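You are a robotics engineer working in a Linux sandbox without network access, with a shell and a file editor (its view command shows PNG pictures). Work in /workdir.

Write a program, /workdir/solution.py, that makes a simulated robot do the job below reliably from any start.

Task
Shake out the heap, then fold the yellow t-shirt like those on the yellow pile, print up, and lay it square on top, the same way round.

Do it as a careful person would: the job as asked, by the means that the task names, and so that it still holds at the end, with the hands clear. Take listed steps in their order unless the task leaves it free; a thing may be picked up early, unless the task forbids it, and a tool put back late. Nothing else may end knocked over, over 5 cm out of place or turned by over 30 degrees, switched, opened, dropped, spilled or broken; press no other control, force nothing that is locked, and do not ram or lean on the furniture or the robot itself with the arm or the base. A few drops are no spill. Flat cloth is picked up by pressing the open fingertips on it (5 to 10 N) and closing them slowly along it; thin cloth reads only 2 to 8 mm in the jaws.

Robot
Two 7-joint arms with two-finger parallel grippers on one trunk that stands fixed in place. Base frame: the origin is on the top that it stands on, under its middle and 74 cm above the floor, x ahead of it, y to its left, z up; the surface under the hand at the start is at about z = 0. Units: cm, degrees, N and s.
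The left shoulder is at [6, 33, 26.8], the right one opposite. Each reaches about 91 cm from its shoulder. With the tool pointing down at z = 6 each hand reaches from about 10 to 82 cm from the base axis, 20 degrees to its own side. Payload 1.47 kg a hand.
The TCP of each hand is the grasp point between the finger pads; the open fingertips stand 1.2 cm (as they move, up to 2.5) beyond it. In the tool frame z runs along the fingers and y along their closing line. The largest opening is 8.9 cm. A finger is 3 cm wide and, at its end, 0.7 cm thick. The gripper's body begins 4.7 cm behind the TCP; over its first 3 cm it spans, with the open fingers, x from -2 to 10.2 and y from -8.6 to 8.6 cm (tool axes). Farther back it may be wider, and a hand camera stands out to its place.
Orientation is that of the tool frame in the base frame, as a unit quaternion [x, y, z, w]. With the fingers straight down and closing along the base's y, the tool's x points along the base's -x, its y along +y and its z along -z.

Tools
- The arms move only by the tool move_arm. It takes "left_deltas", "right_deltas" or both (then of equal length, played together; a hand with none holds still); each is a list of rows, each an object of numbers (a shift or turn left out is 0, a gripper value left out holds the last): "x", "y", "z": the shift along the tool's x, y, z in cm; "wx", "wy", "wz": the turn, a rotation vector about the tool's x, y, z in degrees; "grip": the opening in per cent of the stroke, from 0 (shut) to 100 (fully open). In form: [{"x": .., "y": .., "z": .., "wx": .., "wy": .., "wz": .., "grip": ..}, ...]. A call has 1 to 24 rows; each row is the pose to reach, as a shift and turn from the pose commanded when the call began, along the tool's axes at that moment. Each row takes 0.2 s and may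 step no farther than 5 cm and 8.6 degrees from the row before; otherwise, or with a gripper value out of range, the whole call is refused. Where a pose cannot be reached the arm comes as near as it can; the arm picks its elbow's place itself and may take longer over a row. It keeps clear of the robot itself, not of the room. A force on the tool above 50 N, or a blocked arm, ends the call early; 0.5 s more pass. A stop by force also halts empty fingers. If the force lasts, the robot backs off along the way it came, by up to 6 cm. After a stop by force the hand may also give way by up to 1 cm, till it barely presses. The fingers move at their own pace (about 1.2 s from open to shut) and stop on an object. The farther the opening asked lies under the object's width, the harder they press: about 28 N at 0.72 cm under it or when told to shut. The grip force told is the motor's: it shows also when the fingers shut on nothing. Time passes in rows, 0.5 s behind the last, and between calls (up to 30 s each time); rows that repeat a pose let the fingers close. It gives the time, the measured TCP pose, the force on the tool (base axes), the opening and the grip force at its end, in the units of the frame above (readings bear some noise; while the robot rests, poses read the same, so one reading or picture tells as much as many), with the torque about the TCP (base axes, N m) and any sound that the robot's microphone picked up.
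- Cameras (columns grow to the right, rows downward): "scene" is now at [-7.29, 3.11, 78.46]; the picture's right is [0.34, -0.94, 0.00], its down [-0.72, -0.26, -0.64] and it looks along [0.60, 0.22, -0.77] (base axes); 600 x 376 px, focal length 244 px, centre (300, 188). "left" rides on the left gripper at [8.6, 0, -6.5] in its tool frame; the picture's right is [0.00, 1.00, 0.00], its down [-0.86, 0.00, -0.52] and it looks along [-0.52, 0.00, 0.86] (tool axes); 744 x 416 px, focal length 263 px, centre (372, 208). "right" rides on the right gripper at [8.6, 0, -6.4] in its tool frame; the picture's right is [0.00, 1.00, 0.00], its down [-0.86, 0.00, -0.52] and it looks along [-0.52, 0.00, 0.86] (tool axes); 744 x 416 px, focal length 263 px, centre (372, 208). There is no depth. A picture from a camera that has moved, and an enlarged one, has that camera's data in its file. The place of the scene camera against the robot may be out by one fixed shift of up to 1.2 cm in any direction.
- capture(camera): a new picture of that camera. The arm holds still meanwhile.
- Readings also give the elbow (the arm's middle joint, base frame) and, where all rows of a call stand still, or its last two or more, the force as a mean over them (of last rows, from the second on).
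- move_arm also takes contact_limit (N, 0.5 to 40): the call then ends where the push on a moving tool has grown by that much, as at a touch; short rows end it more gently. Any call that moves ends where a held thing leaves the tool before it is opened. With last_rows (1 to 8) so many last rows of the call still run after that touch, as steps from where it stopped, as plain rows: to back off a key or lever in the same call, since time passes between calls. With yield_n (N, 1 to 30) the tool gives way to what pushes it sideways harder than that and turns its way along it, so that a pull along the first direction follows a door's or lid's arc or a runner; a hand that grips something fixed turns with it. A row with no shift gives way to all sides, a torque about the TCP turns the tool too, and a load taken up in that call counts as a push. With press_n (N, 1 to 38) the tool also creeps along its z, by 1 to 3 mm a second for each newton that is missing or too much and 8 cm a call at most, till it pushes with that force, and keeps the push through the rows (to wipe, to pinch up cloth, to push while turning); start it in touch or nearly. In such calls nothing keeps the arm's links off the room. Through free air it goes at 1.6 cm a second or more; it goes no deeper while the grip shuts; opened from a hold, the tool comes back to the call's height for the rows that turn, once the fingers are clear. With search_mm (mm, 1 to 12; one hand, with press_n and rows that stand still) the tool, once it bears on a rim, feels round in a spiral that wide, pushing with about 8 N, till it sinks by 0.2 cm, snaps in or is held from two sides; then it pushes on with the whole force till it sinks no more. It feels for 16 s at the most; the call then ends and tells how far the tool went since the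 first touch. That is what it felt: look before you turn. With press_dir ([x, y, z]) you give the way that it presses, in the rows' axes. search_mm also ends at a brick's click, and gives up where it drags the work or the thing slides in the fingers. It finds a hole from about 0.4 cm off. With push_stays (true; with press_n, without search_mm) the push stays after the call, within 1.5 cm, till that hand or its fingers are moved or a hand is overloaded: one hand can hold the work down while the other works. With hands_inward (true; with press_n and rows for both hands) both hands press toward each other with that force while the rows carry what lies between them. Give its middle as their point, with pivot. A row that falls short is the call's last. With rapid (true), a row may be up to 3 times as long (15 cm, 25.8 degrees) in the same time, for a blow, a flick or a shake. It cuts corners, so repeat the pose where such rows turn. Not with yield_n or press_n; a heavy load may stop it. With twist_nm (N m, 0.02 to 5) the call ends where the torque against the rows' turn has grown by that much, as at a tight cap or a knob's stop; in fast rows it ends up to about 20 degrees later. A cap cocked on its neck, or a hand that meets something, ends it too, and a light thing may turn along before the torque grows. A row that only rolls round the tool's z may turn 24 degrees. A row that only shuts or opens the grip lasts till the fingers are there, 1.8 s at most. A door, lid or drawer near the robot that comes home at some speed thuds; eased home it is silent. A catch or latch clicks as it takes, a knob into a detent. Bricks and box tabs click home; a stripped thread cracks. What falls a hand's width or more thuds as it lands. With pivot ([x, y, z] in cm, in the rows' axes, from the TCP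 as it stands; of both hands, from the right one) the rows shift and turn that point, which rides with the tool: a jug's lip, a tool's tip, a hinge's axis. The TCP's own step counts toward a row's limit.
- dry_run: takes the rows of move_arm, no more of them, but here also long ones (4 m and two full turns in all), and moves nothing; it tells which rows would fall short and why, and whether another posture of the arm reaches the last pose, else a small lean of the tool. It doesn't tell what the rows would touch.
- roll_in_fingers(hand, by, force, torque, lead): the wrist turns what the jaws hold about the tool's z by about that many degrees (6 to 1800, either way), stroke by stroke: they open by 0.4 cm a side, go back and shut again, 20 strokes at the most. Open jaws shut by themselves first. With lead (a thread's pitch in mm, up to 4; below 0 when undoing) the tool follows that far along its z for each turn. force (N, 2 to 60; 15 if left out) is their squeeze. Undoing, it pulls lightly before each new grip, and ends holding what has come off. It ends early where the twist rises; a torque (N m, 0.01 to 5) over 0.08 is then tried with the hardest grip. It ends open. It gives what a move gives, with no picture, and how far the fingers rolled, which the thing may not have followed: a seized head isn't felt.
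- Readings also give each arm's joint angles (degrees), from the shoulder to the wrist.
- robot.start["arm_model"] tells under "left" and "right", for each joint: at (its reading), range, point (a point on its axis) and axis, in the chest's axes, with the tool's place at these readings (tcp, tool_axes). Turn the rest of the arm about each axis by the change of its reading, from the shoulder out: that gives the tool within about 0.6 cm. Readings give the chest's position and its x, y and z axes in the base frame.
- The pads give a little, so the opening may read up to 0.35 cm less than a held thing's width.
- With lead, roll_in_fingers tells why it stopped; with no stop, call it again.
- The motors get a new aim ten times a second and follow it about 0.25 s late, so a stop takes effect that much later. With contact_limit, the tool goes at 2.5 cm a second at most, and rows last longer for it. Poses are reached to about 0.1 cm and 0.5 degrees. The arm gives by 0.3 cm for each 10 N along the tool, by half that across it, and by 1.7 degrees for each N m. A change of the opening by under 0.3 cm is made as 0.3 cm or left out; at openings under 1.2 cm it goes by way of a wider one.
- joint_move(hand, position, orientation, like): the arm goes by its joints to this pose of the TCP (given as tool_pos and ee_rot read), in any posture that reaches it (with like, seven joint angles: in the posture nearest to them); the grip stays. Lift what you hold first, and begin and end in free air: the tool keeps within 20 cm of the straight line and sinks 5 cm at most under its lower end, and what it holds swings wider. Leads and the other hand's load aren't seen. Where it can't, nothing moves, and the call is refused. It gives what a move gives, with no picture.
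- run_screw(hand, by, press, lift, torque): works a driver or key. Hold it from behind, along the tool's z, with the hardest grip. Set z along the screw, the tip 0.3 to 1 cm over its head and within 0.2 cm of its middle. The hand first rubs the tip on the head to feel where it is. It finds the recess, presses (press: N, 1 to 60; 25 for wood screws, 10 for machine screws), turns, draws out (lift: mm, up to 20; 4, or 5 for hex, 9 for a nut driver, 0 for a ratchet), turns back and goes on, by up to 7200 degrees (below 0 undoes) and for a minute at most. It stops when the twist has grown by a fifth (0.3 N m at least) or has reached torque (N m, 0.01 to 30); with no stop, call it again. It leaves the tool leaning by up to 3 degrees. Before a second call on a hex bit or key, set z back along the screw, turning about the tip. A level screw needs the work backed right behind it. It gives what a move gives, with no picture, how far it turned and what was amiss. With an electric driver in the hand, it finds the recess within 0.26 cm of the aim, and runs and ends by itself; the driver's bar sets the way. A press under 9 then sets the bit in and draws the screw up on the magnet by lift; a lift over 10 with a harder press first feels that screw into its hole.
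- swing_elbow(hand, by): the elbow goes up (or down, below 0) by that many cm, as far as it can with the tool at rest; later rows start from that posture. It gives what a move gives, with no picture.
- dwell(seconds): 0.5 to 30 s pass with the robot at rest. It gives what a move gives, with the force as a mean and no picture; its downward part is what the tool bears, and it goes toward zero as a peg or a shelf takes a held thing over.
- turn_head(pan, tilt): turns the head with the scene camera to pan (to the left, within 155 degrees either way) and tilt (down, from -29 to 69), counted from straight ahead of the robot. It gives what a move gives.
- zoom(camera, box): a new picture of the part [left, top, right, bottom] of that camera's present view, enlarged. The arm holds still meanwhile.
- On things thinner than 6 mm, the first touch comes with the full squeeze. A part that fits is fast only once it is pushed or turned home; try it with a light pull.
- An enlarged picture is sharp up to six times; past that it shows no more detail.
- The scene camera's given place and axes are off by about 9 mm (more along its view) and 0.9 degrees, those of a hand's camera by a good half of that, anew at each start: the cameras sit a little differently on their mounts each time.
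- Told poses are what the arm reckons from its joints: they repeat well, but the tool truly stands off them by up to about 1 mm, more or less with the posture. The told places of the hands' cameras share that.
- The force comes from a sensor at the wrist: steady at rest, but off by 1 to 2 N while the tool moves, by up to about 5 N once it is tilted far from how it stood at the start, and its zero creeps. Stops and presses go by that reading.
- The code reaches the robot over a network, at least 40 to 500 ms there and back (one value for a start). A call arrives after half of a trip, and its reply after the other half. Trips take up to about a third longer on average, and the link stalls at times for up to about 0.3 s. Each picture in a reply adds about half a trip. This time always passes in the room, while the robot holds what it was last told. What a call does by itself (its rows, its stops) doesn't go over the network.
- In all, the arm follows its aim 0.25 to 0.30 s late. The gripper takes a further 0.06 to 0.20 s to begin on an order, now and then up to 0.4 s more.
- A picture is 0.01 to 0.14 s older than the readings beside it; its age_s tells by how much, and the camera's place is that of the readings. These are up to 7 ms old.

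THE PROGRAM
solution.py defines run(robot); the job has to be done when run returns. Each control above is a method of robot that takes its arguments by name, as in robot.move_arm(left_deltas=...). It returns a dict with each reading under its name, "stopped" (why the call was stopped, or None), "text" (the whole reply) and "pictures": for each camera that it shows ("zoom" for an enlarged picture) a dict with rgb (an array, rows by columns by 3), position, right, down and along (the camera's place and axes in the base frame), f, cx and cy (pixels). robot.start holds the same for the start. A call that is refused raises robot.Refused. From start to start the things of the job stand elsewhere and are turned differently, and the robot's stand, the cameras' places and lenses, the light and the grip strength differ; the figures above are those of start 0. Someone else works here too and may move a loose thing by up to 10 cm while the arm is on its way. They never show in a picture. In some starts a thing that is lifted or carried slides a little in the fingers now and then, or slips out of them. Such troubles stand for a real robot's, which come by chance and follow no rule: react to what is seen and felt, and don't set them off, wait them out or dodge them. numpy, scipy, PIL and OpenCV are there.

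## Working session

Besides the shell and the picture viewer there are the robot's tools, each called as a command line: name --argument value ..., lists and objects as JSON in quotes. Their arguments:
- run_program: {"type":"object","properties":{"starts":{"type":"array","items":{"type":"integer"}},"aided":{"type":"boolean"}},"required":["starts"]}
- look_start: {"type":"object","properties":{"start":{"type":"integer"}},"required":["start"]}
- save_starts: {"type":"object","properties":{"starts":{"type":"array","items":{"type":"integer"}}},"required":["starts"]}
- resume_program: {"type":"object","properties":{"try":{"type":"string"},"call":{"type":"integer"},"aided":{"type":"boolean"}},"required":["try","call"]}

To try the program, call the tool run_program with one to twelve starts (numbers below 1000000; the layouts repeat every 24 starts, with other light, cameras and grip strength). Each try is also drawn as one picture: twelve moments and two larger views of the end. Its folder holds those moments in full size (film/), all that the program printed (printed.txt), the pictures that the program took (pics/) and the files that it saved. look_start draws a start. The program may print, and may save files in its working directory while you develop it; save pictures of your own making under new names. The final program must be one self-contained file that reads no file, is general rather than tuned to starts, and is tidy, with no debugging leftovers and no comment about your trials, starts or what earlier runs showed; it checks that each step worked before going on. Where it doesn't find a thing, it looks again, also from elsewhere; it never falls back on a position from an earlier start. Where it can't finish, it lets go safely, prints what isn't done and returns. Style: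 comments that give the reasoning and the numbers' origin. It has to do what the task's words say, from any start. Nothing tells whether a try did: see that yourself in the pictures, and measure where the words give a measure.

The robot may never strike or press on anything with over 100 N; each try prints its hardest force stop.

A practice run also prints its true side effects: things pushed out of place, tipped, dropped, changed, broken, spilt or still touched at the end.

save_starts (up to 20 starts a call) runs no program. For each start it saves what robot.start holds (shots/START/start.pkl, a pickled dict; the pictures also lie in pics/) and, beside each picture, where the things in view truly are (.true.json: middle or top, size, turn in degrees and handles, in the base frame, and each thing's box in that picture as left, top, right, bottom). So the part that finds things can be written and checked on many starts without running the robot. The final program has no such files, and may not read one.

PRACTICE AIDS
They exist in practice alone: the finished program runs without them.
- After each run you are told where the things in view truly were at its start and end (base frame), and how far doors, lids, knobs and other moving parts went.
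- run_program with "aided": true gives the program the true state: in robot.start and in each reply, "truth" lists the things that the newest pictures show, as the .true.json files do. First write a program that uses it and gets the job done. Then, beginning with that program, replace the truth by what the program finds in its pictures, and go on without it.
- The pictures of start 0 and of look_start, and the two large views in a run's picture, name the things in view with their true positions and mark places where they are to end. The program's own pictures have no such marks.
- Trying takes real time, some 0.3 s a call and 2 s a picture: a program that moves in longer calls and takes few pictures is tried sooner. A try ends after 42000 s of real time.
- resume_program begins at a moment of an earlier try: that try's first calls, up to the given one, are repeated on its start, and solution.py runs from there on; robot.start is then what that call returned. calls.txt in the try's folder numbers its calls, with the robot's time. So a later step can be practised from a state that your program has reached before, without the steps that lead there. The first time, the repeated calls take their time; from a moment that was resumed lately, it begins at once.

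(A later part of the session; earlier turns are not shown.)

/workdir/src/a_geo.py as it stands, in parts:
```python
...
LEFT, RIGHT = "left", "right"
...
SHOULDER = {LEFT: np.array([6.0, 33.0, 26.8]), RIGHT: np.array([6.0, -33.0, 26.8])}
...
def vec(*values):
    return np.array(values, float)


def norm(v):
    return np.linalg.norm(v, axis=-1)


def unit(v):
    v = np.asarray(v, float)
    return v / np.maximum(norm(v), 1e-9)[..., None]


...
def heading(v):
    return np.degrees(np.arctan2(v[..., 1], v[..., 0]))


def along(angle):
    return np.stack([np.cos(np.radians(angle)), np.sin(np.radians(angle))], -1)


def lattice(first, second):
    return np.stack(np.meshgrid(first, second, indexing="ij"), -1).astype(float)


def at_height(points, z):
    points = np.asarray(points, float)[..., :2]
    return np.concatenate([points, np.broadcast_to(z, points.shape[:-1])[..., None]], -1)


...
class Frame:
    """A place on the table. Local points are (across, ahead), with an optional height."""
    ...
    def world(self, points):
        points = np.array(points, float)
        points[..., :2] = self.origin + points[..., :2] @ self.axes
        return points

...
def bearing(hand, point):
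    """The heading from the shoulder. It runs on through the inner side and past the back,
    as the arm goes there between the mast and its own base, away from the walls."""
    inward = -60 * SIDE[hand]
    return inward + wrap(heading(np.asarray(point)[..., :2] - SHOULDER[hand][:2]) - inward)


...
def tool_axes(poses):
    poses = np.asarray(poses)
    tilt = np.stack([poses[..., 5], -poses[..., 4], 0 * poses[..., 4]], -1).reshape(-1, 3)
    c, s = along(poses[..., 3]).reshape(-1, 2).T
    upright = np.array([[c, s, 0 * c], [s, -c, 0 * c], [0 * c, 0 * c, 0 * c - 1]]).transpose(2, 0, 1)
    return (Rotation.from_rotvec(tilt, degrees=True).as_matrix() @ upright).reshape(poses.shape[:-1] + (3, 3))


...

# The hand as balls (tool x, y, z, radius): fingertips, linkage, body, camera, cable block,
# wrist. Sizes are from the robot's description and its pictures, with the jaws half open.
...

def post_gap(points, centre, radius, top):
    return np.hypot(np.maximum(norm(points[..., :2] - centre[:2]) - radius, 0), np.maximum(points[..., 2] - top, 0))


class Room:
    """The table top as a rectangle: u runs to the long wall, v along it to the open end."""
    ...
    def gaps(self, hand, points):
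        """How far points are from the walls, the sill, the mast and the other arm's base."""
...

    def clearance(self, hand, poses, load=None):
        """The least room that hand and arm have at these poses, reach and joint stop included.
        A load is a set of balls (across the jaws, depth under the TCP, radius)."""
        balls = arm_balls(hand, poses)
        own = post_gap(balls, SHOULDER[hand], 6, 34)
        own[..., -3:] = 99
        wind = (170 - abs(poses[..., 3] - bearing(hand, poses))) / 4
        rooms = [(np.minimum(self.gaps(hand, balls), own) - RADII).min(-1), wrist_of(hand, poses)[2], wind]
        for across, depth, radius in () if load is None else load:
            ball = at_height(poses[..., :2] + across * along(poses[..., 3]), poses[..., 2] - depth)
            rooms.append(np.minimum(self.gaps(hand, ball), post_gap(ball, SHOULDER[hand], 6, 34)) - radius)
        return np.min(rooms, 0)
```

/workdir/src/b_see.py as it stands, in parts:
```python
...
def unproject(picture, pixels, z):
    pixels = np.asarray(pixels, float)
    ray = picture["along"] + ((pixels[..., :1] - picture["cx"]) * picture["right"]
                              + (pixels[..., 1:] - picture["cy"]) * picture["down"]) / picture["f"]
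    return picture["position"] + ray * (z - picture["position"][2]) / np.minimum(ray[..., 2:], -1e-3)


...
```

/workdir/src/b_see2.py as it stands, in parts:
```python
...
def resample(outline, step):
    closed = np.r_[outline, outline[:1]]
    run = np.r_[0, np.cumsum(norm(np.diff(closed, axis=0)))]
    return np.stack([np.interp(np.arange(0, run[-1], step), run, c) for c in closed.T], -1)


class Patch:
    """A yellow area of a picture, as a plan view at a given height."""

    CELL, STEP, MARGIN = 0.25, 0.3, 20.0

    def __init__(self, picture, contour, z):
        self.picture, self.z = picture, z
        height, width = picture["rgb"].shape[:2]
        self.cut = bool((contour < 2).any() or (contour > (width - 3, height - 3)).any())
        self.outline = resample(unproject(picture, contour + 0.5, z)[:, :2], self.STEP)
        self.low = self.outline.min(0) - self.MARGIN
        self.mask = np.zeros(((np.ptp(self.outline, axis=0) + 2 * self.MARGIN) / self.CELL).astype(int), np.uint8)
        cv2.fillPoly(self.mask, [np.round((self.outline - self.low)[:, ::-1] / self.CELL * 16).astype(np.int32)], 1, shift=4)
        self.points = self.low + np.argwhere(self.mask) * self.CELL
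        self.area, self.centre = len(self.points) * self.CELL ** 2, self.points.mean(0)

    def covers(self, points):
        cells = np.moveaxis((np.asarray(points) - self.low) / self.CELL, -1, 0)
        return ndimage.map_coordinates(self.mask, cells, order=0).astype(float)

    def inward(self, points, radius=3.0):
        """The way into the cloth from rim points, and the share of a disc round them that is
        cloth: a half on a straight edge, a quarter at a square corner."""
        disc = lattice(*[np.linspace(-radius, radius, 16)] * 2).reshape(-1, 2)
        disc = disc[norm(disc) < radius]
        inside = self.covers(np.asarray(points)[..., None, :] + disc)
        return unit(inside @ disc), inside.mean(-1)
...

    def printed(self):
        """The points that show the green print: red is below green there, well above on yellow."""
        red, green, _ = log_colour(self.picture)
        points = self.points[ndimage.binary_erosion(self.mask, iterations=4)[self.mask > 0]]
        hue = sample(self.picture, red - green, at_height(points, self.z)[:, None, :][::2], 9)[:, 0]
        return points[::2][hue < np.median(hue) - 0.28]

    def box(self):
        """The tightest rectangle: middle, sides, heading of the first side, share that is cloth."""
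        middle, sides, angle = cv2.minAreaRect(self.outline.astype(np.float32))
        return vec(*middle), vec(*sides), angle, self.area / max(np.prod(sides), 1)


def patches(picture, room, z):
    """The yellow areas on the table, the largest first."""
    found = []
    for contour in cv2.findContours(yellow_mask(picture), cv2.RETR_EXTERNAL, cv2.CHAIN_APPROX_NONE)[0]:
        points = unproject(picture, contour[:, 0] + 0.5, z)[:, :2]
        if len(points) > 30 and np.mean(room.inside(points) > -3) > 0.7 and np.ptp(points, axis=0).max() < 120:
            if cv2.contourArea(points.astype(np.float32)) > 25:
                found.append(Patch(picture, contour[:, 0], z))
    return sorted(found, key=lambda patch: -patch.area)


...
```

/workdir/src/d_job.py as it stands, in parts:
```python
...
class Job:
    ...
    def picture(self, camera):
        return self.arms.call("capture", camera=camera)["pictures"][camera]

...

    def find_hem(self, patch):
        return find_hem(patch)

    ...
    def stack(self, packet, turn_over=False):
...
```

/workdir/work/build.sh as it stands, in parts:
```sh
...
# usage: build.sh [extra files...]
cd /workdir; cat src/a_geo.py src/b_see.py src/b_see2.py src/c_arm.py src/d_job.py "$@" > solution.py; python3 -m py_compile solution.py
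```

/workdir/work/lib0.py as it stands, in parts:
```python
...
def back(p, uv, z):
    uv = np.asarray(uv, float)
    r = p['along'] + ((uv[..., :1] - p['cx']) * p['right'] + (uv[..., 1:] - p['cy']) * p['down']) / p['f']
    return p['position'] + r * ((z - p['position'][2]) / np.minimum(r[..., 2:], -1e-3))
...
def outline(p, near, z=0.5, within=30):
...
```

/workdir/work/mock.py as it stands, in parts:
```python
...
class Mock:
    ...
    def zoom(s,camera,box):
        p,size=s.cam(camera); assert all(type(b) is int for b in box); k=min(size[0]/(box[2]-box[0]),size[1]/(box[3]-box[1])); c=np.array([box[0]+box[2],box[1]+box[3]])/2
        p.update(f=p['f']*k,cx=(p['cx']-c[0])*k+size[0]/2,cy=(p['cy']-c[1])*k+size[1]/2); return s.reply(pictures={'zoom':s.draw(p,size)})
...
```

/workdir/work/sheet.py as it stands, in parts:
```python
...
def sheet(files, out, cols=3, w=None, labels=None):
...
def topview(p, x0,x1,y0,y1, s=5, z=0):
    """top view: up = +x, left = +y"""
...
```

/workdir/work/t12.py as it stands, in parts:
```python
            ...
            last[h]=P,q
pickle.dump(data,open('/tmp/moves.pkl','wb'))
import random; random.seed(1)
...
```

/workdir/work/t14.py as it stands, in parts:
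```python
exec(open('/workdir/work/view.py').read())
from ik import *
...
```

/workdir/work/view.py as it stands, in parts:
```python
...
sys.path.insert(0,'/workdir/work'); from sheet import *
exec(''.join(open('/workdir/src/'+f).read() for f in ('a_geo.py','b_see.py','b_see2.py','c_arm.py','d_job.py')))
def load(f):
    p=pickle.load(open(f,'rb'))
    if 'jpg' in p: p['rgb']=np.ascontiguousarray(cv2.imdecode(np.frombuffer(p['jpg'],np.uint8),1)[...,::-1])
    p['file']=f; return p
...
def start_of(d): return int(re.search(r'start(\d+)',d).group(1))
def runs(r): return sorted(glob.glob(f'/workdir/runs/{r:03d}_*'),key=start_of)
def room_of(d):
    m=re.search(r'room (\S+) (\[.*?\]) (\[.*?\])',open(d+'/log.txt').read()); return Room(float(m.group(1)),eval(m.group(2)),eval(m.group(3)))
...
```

View /workdir/work/a.png

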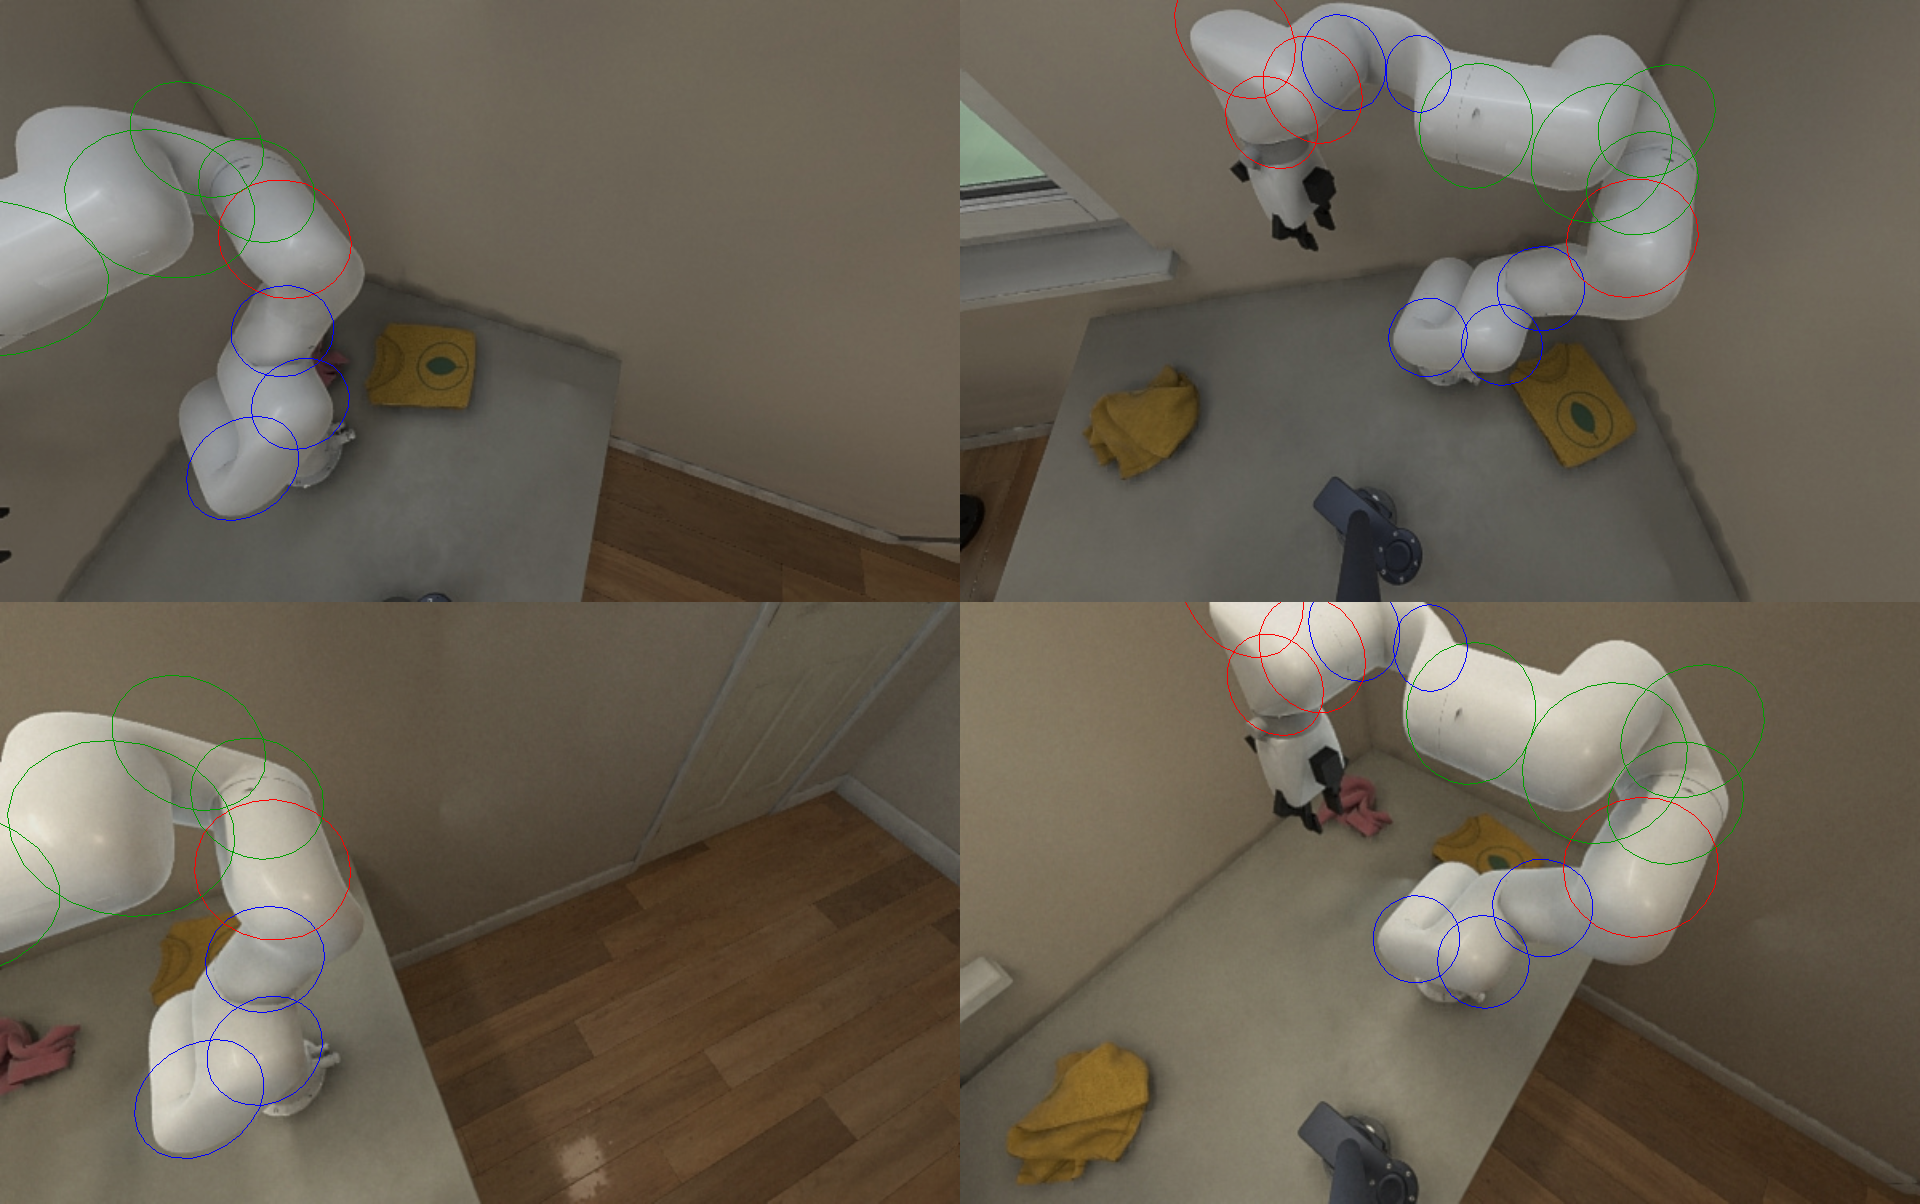

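```bash
cd /workdir; mkdir -p old/r010; cp src/*.py old/r010/; python3 - <<'E'
s=open('src/a_geo.py').read()
i=s.index('# The hand as balls')
s=s[:i]+'''# From arm_model, with the arm straight up: the step to each joint from the one before. The joints
# turn about z and y by turns, and the left arm's readings count the z turns the other way.
JOINT_STEPS = np.array([(0, 0, 0), (0, 0, 0), (0, 0, 0), (5.25, 0, 29.3), (-7.75, 0, 0), (0, 0, 34.3), (-7.6, 0, 0)])
JOINT_RANGE = np.array([(-175, -116, -175, -3, -175, -95, -175), (175, 118, 175, 181, 175, 178, 175)])
JOINT_SENSE = {LEFT: vec(-1, 1, -1, 1, -1, 1, -1), RIGHT: np.ones(7)}
HAND_LENGTH, WRIST_STEP, WRIST_REACH = 24.6, 7.6, (13.5, 64.0)
# Arm and hand as balls: link, middle in that link's axes, radius. The arm's were laid over its
# pictures; the hand's follow its description, with the jaws half open and the camera at -x.
BALLS = np.array([
    (1, 0, 7, 0, 6), (1, 0, 6, 12, 4.5), (2, 3, 6, 22, 5), (3, 0, 0, 0, 5.5), (3, 0, -6.5, 0, 5.5),
    (3, -7.75, -8.5, 7, 5), (3, -7.75, 0, 8, 5.3), (3, -7.75, 0, 18, 5.2), (4, 0, -8, 27.5, 3.8),
    (4, 0, -6.5, 34.3, 4.6), (5, 0, 0, 0, 4.8), (6, 0, 0, -4.5, 4.5), (6, 0, 0, 6, 5),
    (6, 0, 2, 14.6, 4), (6, 0, -2, 14.6, 4), (6, 0, 4.2, 19.1, 2.4), (6, 0, -4.2, 19.1, 2.4), (6, 0, 2, 25.4, 1.5),
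    (6, 0, -2, 25.4, 1.5), (6, -8.6, 0, 17.6, 2.4), (6, -5.5, 0, 12.6, 2.2), (6, 5.5, 0, 11.6, 2.6)])
LINK, RADII = BALLS[:, 0].astype(int), BALLS[:, 4]


def links(hand, joints):
    """The places and axes of the seven links."""
    place, axes = SHOULDER[hand], np.eye(3)
    places, frames = [], []
    for k, step in enumerate(JOINT_STEPS):
        c, s = np.moveaxis(along(joints[..., k]), -1, 0)
        a, b = (2, 0) if k % 2 else (0, 1)
        turn = np.zeros(c.shape + (3, 3)) + np.eye(3)
        turn[..., a, a], turn[..., a, b], turn[..., b, a], turn[..., b, b] = c, -s, s, c
        place, axes = place + axes @ step, axes @ turn
        places.append(np.broadcast_to(place, c.shape + (3,)))
        frames.append(axes)
    return np.stack(places, -2), np.stack(frames, -3)


def approach(hand, joints, poses, times, moving=np.ones(7)):
    """Steps the joints toward the poses by the least motion, which is how the robot does it."""
    goal = tool_axes(poses) * (-1, -1, 1)
    for _ in range(times):
        places, frames = links(hand, joints)
        pivots = np.where(np.arange(7)[:, None] % 2, frames[..., 1], frames[..., 2])
        tcp = places[..., 6, :] + HAND_LENGTH * pivots[..., 6, :]
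        rates = np.concatenate([np.cross(pivots, tcp[..., None, :] - places) / 100, pivots], -1) * moving[:, None]
        miss = np.concatenate([(poses[..., :3] - tcp) / 100, np.cross(frames[..., 6, :, :], goal, axis=-2).sum(-1) / 2], -1)
        step = rates @ np.linalg.solve(np.swapaxes(rates, -1, -2) @ rates + 1e-4 * np.eye(6), miss[..., None])
        step = np.degrees(step[..., 0])
        joints = joints + step / np.maximum(abs(step).max(-1, keepdims=True) / 35, 1)
    return joints


def elbow_up(hand, poses):
    """The joints that give these poses with the elbow as high as the first joint's stop allows."""
    out = bearing(hand, poses)
    base = np.clip(out, -160, 160)
    guess = np.stack(np.broadcast_arrays(base, 0, out - base, 110, 0, 70, out - poses[..., 3]), -1)
    return approach(hand, guess, poses, 7, vec(1, 1, 0, 1, 1, 1, 1))


def joints_along(hand, paths, joints=None):
    """The joints at each pose of the paths, setting out from given ones or with the elbow up."""
    joints = elbow_up(hand, paths[..., 0, :]) if joints is None else np.broadcast_to(joints, paths.shape[:-2] + (7,))
    found = []
    for poses in np.moveaxis(paths, -2, 0):
        joints = approach(hand, joints, poses, 2)
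        found.append(joints)
    return np.stack(found, -2)


def balls_of(hand, joints):
    places, frames = links(hand, joints)
    return places[..., LINK, :] + np.einsum("...bij,bj->...bi", frames[..., LINK, :, :], BALLS[:, 1:4])


def within_reach(hand, poses):
    """Leans the tool from or toward the shoulder as little as brings the wrist into reach."""
    leans = np.array(sorted(range(-20, 51, 5), key=abs), float)
    tries = np.repeat(poses[..., None, :], len(leans), -2)
    tries[..., 4:] += along(bearing(hand, poses))[..., None, :] * leans[:, None]
    lean = np.radians(norm(tries[..., 4:]))[..., None]
    fingers = np.concatenate([unit(tries[..., 4:]) * np.sin(lean), -np.cos(lean)], -1)
    flange = tries[..., :3] - HAND_LENGTH * fingers
    side = at_height(along(bearing(hand, flange) + 90), 0.0)
    span = norm(flange - WRIST_STEP * unit(np.cross(fingers, side)) - SHOULDER[hand])
    # A wrist right over the shoulder would spin the first joint, so 10 cm are kept from there.
    margin = np.min([span - WRIST_REACH[0], WRIST_REACH[1] - span, norm(flange[..., :2] - SHOULDER[hand][:2]) - 10], 0)
    first = np.argmax(np.minimum(margin, 3), -1)
    return np.take_along_axis(tries, first[..., None, None], -2)[..., 0, :]


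def gaps_between(left_joints, right_joints):
    """The least gap between the arms, for each pairing of a left path with a right one."""
    a = np.moveaxis(balls_of(LEFT, left_joints), 1, 0).astype(np.float32)
    b = np.moveaxis(balls_of(RIGHT, right_joints), 1, 0).astype(np.float32)
    a, b = a.reshape(len(a), -1, 3), b.reshape(len(b), -1, 3)
    squares = (a * a).sum(-1)[:, :, None] + (b * b).sum(-1)[:, None] - 2 * a @ b.transpose(0, 2, 1)
    nearest = np.sqrt(np.maximum(squares.min(0), 0)).reshape(len(left_joints), len(RADII), len(right_joints), -1)
    return (nearest - RADII[:, None, None] - RADII).min((1, 3))


'''+s[s.index('def post_gap'):s.index('    def clearance')]+'''    def clearance(self, hand, poses, joints, load=()):
        """The least room that hand and arm have, the ends of reach and of the joints included.
        A load is a set of balls (across the jaws, depth under the TCP, radius)."""
        balls, (places, frames) = balls_of(hand, joints), links(hand, joints)
        own = np.where(LINK == 6, post_gap(balls, SHOULDER[hand], 6, 33), 99)
        span = norm(places[..., 5, :] - SHOULDER[hand])
        short = norm(places[..., 6, :] + HAND_LENGTH * frames[..., 6, :, 2] - poses[..., :3])
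        stops = np.minimum(joints - JOINT_RANGE[0], JOINT_RANGE[1] - joints).min(-1)
        rooms = [(np.minimum(self.gaps(hand, balls), own) - RADII).min(-1), WRIST_REACH[1] - span, 8 - 4 * short, stops / 3 - 1]
        for across, depth, radius in load:
            ball = at_height(poses[..., :2] + across * along(poses[..., 3]), poses[..., 2] - depth)
            rooms.append(np.minimum(self.gaps(hand, ball), post_gap(ball, SHOULDER[hand], 6, 33)) - radius)
        return np.min(rooms, 0)

    def clearance_at(self, hand, poses):
        return self.clearance(hand, poses, elbow_up(hand, poses))
'''
open('src/a_geo.py','w').write(s)
E
cat > work/t15.py <<'E'
import time,pickle
exec(open('/workdir/src/a_geo.py').read())
data=pickle.load(open('/tmp/moves.pkl','rb')); E=[]
for s,c,prev,h,P0,q0,P1,q1,n in data:
    path=P0+np.linspace(0,1,13)[:,None]*(P1-P0)
    q=joints_along(h,path,q0*JOINT_SENSE[h])[-1]
    E.append(abs(balls_of(h,q)-balls_of(h,q1*JOINT_SENSE[h])).max())
print(np.percentile(E,[50,75,90,97,100]).round(1),len(E))
P=np.array([x[6] for x in data if x[3]==RIGHT]); t=time.time(); q=elbow_up(RIGHT,P); pl,fr=links(RIGHT,q)
print(time.time()-t,np.percentile(norm(pl[:,6]+HAND_LENGTH*fr[:,6,:,2]-P[:,:3]),[50,90,100]))
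paths=np.repeat(path[None],100,0); t=time.time(); joints_along(h,paths); print(time.time()-t)
E
python3 work/t15.py; for i in $(seq 0 23); do python3 - <<E
import json,glob
seen={}
for f in glob.glob('shots/$i/pics/*.true.json')+glob.glob('shots/$i/*.true.json'):
    j=json.load(open(f)); j=j if isinstance(j,list) else j.get('things',j)
    for t in j:
        if t['name']!='yellow t-shirt': seen[t['name'][:4]]=(t.get('centre'),t.get('yaw'))
print($i,seen)
E
done 2>&1 | cut -c1-150; grep -H "pile truth" runs/010*/log.txt | cut -c1-170
```

```text
[ 0.5  0.6  1.1  3.1 24.8] 556
0.005744218826293945 [2.98216403e-13 1.11617306e-09 2.01611822e-08]
0.013401508331298828
0 {}
1 {}
2 {}
3 {}
4 {}
5 {}
6 {}
7 {}
8 {}
9 {}
10 {}
11 {}
12 {}
13 {}
14 {}
15 {}
16 {}
17 {}
18 {}
19 {}
20 {}
21 {}
22 {}
23 {}
runs/010_start0/log.txt:pile truth [{'name': 'folded yellow t-shirt', 'centre': [34.1, -38.3, 3.1], 'size': [18.9, 22.9, 2.1], 'yaw': -89.0, 'tilt': 0, 'foot_top_z': [2.1
runs/010_start1/log.txt:pile truth [{'name': 'folded yellow t-shirt', 'centre': [-31.4, -39.1, 3.1], 'size': [18.9, 22.9, 2.1], 'yaw': -149.0, 'tilt': 0, 'foot_top_z': [2
runs/010_start12/log.txt:pile truth [{'name': 'folded yellow t-shirt', 'centre': [-23.5, -36.6, 3.1], 'size': [18.9, 22.9, 2.1], 'yaw': -127.0, 'tilt': 0, 'foot_top_z': [
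runs/010_start13/log.txt:pile truth [{'name': 'folded yellow t-shirt', 'centre': [19.0, -55.4, 3.1], 'size': [18.9, 22.9, 2.1], 'yaw': -100.0, 'tilt': 0, 'foot_top_z': [2
runs/010_start15/log.txt:pile truth [{'name': 'folded yellow t-shirt', 'centre': [-27.7, -41.2, 3.1], 'size': [18.9, 22.9, 2.1], 'yaw': -166.0, 'tilt': 0, 'foot_top_z': [
runs/010_start17/log.txt:pile truth [{'name': 'folded yellow t-shirt', 'centre': [14.4, -61.2, 3.1], 'size': [18.9, 22.9, 2.1], 'yaw': -104.0, 'tilt': 0, 'foot_top_z': [2
runs/010_start18/log.txt:pile truth [{'name': 'folded yellow t-shirt', 'centre': [26.1, -59.9, 3.1], 'size': [18.9, 22.9, 2.1], 'yaw': -87.0, 'tilt': 0, 'foot_top_z': [2.
runs/010_start22/log.txt:pile truth [{'name': 'folded yellow t-shirt', 'centre': [32.2, -58.7, 3.1], 'size': [18.9, 22.9, 2.1], 'yaw': -114.0, 'tilt': 0, 'foot_top_z': [2
runs/010_start3/log.txt:pile truth [{'name': 'folded yellow t-shirt', 'centre': [-26.8, -44.1, 3.1], 'size': [18.9, 22.9, 2.1], 'yaw': -116.0, 'tilt': 0, 'foot_top_z': [2
runs/010_start4/log.txt:pile truth [{'name': 'folded yellow t-shirt', 'centre': [-18.6, -39.1, 3.1], 'size': [18.9, 22.9, 2.1], 'yaw': -134.0, 'tilt': 0, 'foot_top_z': [2
runs/010_start5/log.txt:pile truth [{'name': 'folded yellow t-shirt', 'centre': [32.6, -60.4, 3.1], 'size': [18.9, 22.9, 2.1], 'yaw': -74.0, 'tilt': 0, 'foot_top_z': [2.1
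runs/010_start8/log.txt:pile truth [{'name': 'folded yellow t-shirt', 'centre': [-19.8, -39.2, 3.1], 'size': [18.9, 22.9, 2.1], 'yaw': -120.0, 'tilt': 0, 'foot_top_z': [2
```

```bash
cd /workdir; python3 - <<'E'
s=open('src/b_see2.py').read()
s=s[:s.index('def find_hem')]
s=s.replace('''        self.area, self.centre = len(self.points) * self.CELL ** 2, self.points.mean(0)

    def covers(self, points):
        cells = np.moveaxis((np.asarray(points) - self.low) / self.CELL, -1, 0)
        return ndimage.map_coordinates(self.mask, cells, order=0).astype(float)
''','''        self.area, self.centre = len(self.points) * self.CELL ** 2, self.points.mean(0)
        inner, outer = (cv2.distanceTransform(m, cv2.DIST_L2, 5) for m in (self.mask, 1 - self.mask))
        self.distance = (outer - inner) * self.CELL

    def outside(self, points):
        """How far points lie outside the rim (negative: inside)."""
        cells = np.moveaxis((np.asarray(points) - self.low) / self.CELL, -1, 0)
        return ndimage.map_coordinates(self.distance, cells.reshape(2, -1), order=1, mode="nearest").reshape(cells.shape[1:])

    def covers(self, points):
        return (self.outside(points) < 0).astype(float)
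''')
s=s.replace('''class Patch:
    """A yellow area of a picture, as a plan view at a given height."""

    CELL, STEP, MARGIN = 0.25, 0.3, 20.0

    def __init__(self, picture, contour, z):
        self.picture, self.z = picture, z
        height, width = picture["rgb"].shape[:2]
        self.cut = bool((contour < 2).any() or (contour > (width - 3, height - 3)).any())
        self.outline = resample(unproject(picture, contour + 0.5, z)[:, :2], self.STEP)
''','''class Shape:
    """An area in plan view."""

    CELL, STEP, MARGIN = 0.25, 0.3, 20.0

    def __init__(self, corners):
        self.outline = resample(corners, self.STEP)
''')
i,j=s.index('    def printed(self)'),s.index('    def box(self)')
printed=s[i:j]; s=s[:i]+s[j:]
s=s.replace('''def patches(picture''','''class Patch(Shape):
    """A yellow area of a picture, taken to lie at a given height."""

    def __init__(self, picture, contour, z):
        super().__init__(unproject(picture, contour + 0.5, z)[:, :2])
        self.picture, self.z = picture, z
        height, width = picture["rgb"].shape[:2]
        self.cut = bool((contour < 2).any() or (contour > (width - 3, height - 3)).any())

'''+printed+'''
def patches(picture''')
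s+='''# The open shirt, measured in plan views, in cm from the middle of its hem.
HEM_CORNER, ARMPIT, CUFF, SLEEVE_TIP = vec(15, 0), vec(15.3, 26), vec(18.8, 25), vec(23.7, 32.5)
SHOULDER_END, COLLAR, LENGTH = vec(13.8, 39), vec(6.6, 42), 43.0
HALF_PATTERN = np.array([HEM_CORNER, ARMPIT, CUFF, SLEEVE_TIP, SHOULDER_END, COLLAR, (5.2, LENGTH), (2.5, 41.5)])
PATTERN = Shape(np.r_[HALF_PATTERN, HALF_PATTERN[::-1] * (-1, 1)])


class Shirt(Frame):
    """The pattern laid on a patch, open or doubled over along one straight edge of the patch,
    as a shirt lies after it was put down from two hands. The frame is that of the collar's side.
    misfit is the mean distance between the two rims."""

    def __init__(self, patch):
        self.patch = patch
        hull = cv2.approxPolyDP(cv2.convexHull(patch.outline.astype(np.float32)), 1.2, True)[:, 0].astype(float)
        edges = sorted(zip(hull, np.roll(hull, 1, 0)), key=lambda edge: -norm(edge[0] - edge[1]))[:2]
        self.misfit, self.crease, (x, y, angle) = min((self.fit(*edge) for edge in edges), key=lambda fit: fit[0])
        super().__init__(vec(x, y) - PATTERN.centre[1] * along(angle), angle)
        if self.crease.local(self.world((0, LENGTH)))[1] < 0:
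            super().__init__(self.crease.world(self.crease.local(self.origin) * (1, -1)), 2 * self.crease.angle - angle)

    def fit(self, a, b):
        patch = self.patch
        crease = Frame(a, heading(b - a) + 90)
        crease = Frame(a, crease.angle + 180 * (crease.local(patch.centre)[1] < 0))
        rim = patch.outline[::6]
        rim = rim[crease.local(rim)[:, 1] > 1.5]
        rims = np.array([rim, crease.world(crease.local(rim) * (1, -1))])
        pattern = PATTERN.outline[::7] - PATTERN.centre

        def misfit(places):
            axes = np.stack([along(places[:, 2] - 90), along(places[:, 2])], 1)
            laid = crease.local(places[:, None, :2] + pattern @ axes)
            laid[..., 1] = abs(laid[..., 1])
            over = np.clip(patch.outside(crease.world(laid)), 0, 5).mean(-1)
            local = (rims[:, None] - places[:, None, :2]) @ axes.transpose(0, 2, 1) + PATTERN.centre
            return over + np.minimum(abs(PATTERN.outside(local).min(0)), 5).mean(-1)

        # The shirt's middle lies near the patch, or up to half its depth nearer to the crease.
        x, y = crease.local(patch.centre)
        middles = crease.world(lattice(x + np.arange(-9, 9.1, 3), np.arange(-1, y + 4, 3)).reshape(-1, 2))
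        places = np.array([(*middle, angle) for middle in middles for angle in range(0, 360, 10)])
        places = places[np.argsort(misfit(places))[:12]]
        moves = np.array(list(product((-1, 0, 1), repeat=3))) * (1, 1, 3)
        for step in (1.5, 1, 1, 0.5, 0.5, 0.25, 0.25, 0.12):
            tries = places[:, None] + step * moves
            places = tries[np.arange(len(tries)), misfit(tries.reshape(-1, 3)).reshape(len(tries), -1).argmin(1)]
        misfits = misfit(places)
        return misfits.min(), crease, places[misfits.argmin()]

    def placed(self, points):
        """Where points of the pattern lie, those beyond the crease doubled back."""
        laid = self.crease.local(self.world(points))
        laid[..., 1] = abs(laid[..., 1])
        return self.crease.world(laid)
'''
open('src/b_see2.py','w').write(s)
v=open('work/view.py').read().replace("'c_arm.py','d_job.py'","'c_arm.py'"); open('work/view.py','w').write(v)
E
ls runs/009_start5 | head -40; cat >> work/view.py <<'E'
def plan_view(pa,sh=None,half=34,s=6,extra=()):
    cx,cy=pa.centre; im,_=topview(pa.picture,cx-half,cx+half,cy-half,cy+half,s,pa.z); im=cv2.convertScaleAbs(im,alpha=min(2.0,135/np.median(pa.picture['rgb'])))
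    px=lambda P: np.stack([(cy+half-P[...,1])*s,(cx+half-P[...,0])*s],-1).astype(np.int32)
    if sh is not None: cv2.polylines(im,[px(sh.placed(PATTERN.outline))],True,(255,0,0),1)
    t=pa.picture.get('truth',{}); t=t.get('yellow t-shirt') if isinstance(t,dict) else None
    if t:
        for i,c in enumerate(t[0]['own_corners']+[t[0]['neck']]): cv2.circle(im,tuple(px(np.array(c[:2]))),3,[(0,0,255),(0,0,255),(255,0,255),(255,0,255),(0,255,0)][i],-1)
    for P in extra: cv2.circle(im,tuple(px(np.array(P[:2]))),5,(255,255,255),2)
    return im
E
cat > work/t10.py <<'E'
exec(open('/workdir/work/view.py').read())
import time
r=int(sys.argv[1]); ims=[];L=[]; only=set(map(int,sys.argv[2:]))
for d in runs(r):
    if only and start_of(d) not in only: continue
    log=open(d+'/log.txt').read(); room=room_of(d)
    for m in re.finditer(r'>> spread\n((?:[\[ ].*\n)+)>> look\n.*\n\[\d+\] pic (\d+) zoom',log):
        p=load(glob.glob(d+f'/p{int(m.group(2)):03d}*')[0]); pa=patches(p,room,0.5)[0]; t=time.time(); sh=Shirt(pa)
        ims.append(plan_view(pa,sh,32,5)); L.append(f'{start_of(d)}:{p["call"]} {sh.misfit:.2f} {time.time()-t:.1f}s')
sheet(ims,'work/a.png',6,None,L)
E
python3 work/t10.py 10
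```

```text
calls.txt
film
film.png
p01_left.pkl
p02_scene.pkl
p03_right.pkl
p04_scene.pkl
p05_left.pkl
p06_scene.pkl
p07_scene.pkl
p08_scene.pkl
p09_zoom.pkl
pics
printed.txt
solution.py
```

View /workdir/work/a.png

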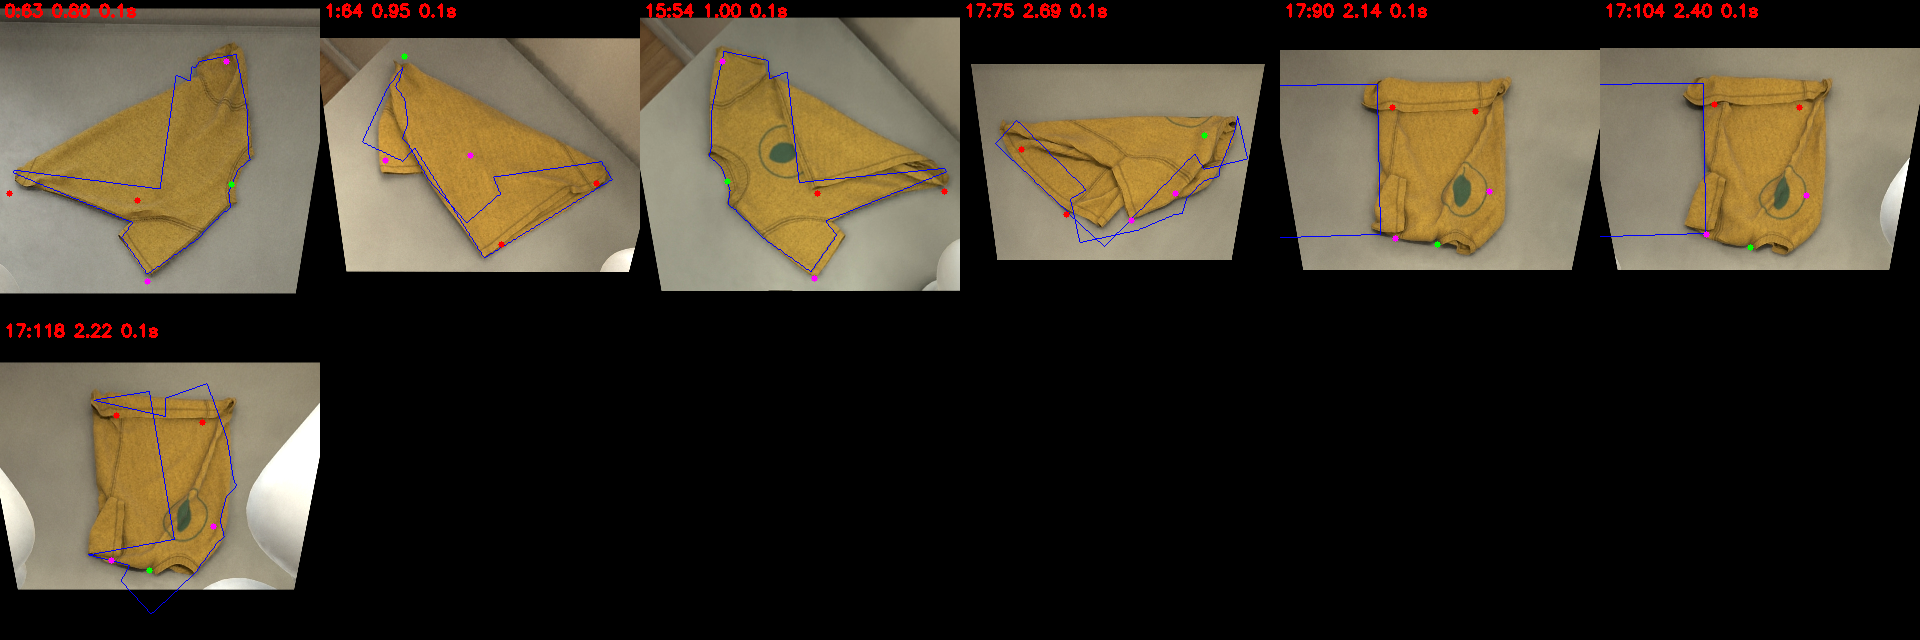

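```bash
cd /workdir; cat > work/t16.py <<'E'
exec(open('/workdir/work/view.py').read())
ims=[];L=[]; room=Room(0,(-20,-30),(80,60))
for d in runs(9)+runs(8):
    for f in sorted(glob.glob(d+'/p*zoom.pkl'))[-2:]:
        p=load(f)
        try: pa=patches(p,room,0.5)[0]
        except Exception as e: print(f,e); continue
        sh=Shirt(pa); ims.append(plan_view(pa,sh,32,5)); L.append(f'{d[-11:]} {sh.misfit:.2f}')
sheet(ims,'work/a.png',6,None,L)
E
python3 work/t16.py
```

```text
(no output)
```

View /workdir/work/a.png

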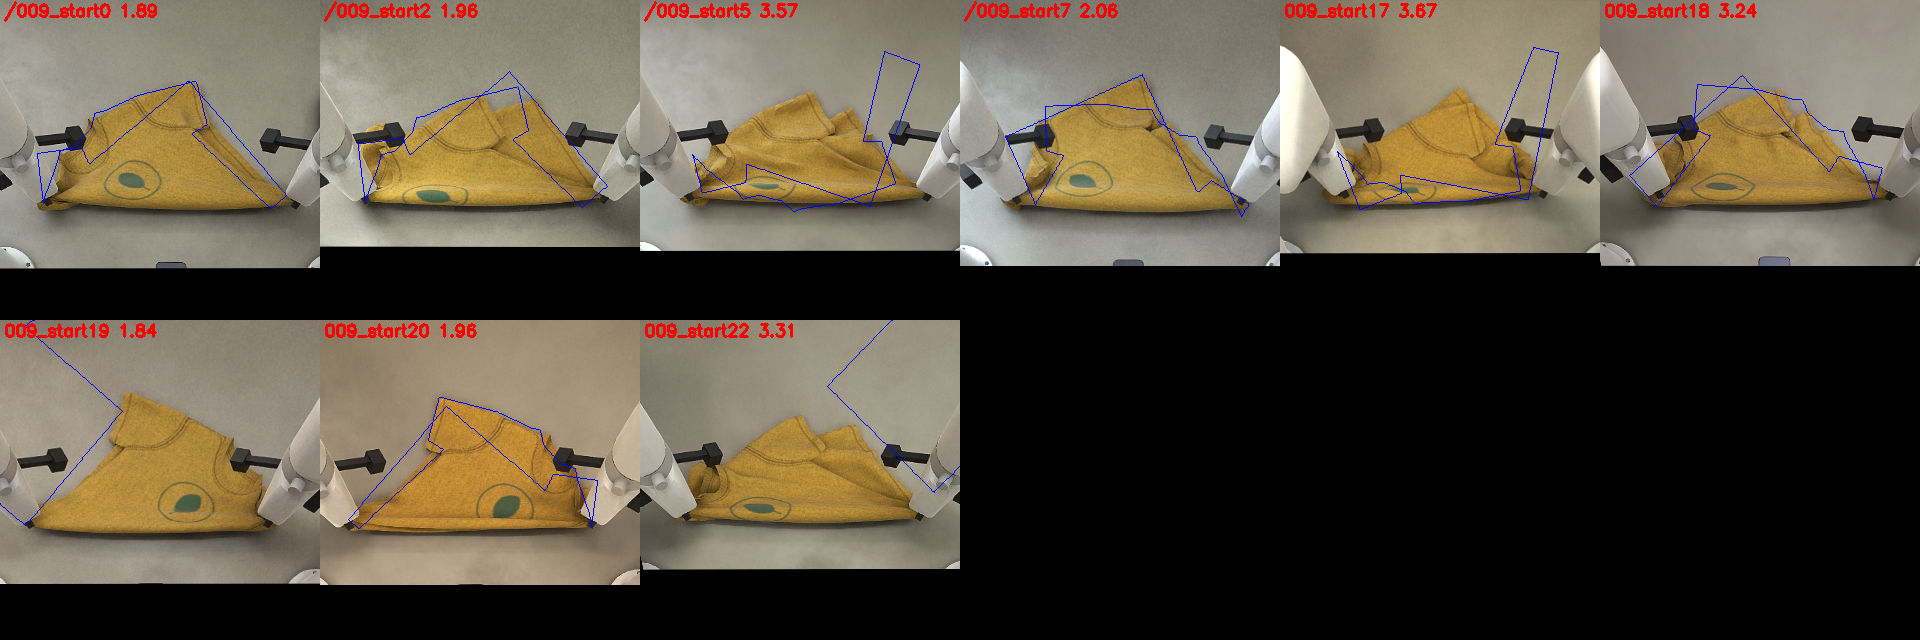

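```bash
cd /workdir; sed -i 's/2 \* self.crease.angle - angle)/wrap(2 * self.crease.angle - 180 - angle))/' src/b_see2.py; python3 work/t16.py; cp work/a.png work/b.png; python3 work/t10.py 10; python3 - <<'E'
import cv2,numpy as np
a,b=cv2.imread('work/a.png'),cv2.imread('work/b.png'); cv2.imwrite('work/a.png',np.vstack([b,a[:320]]))
E
```

```text
(no output)
```

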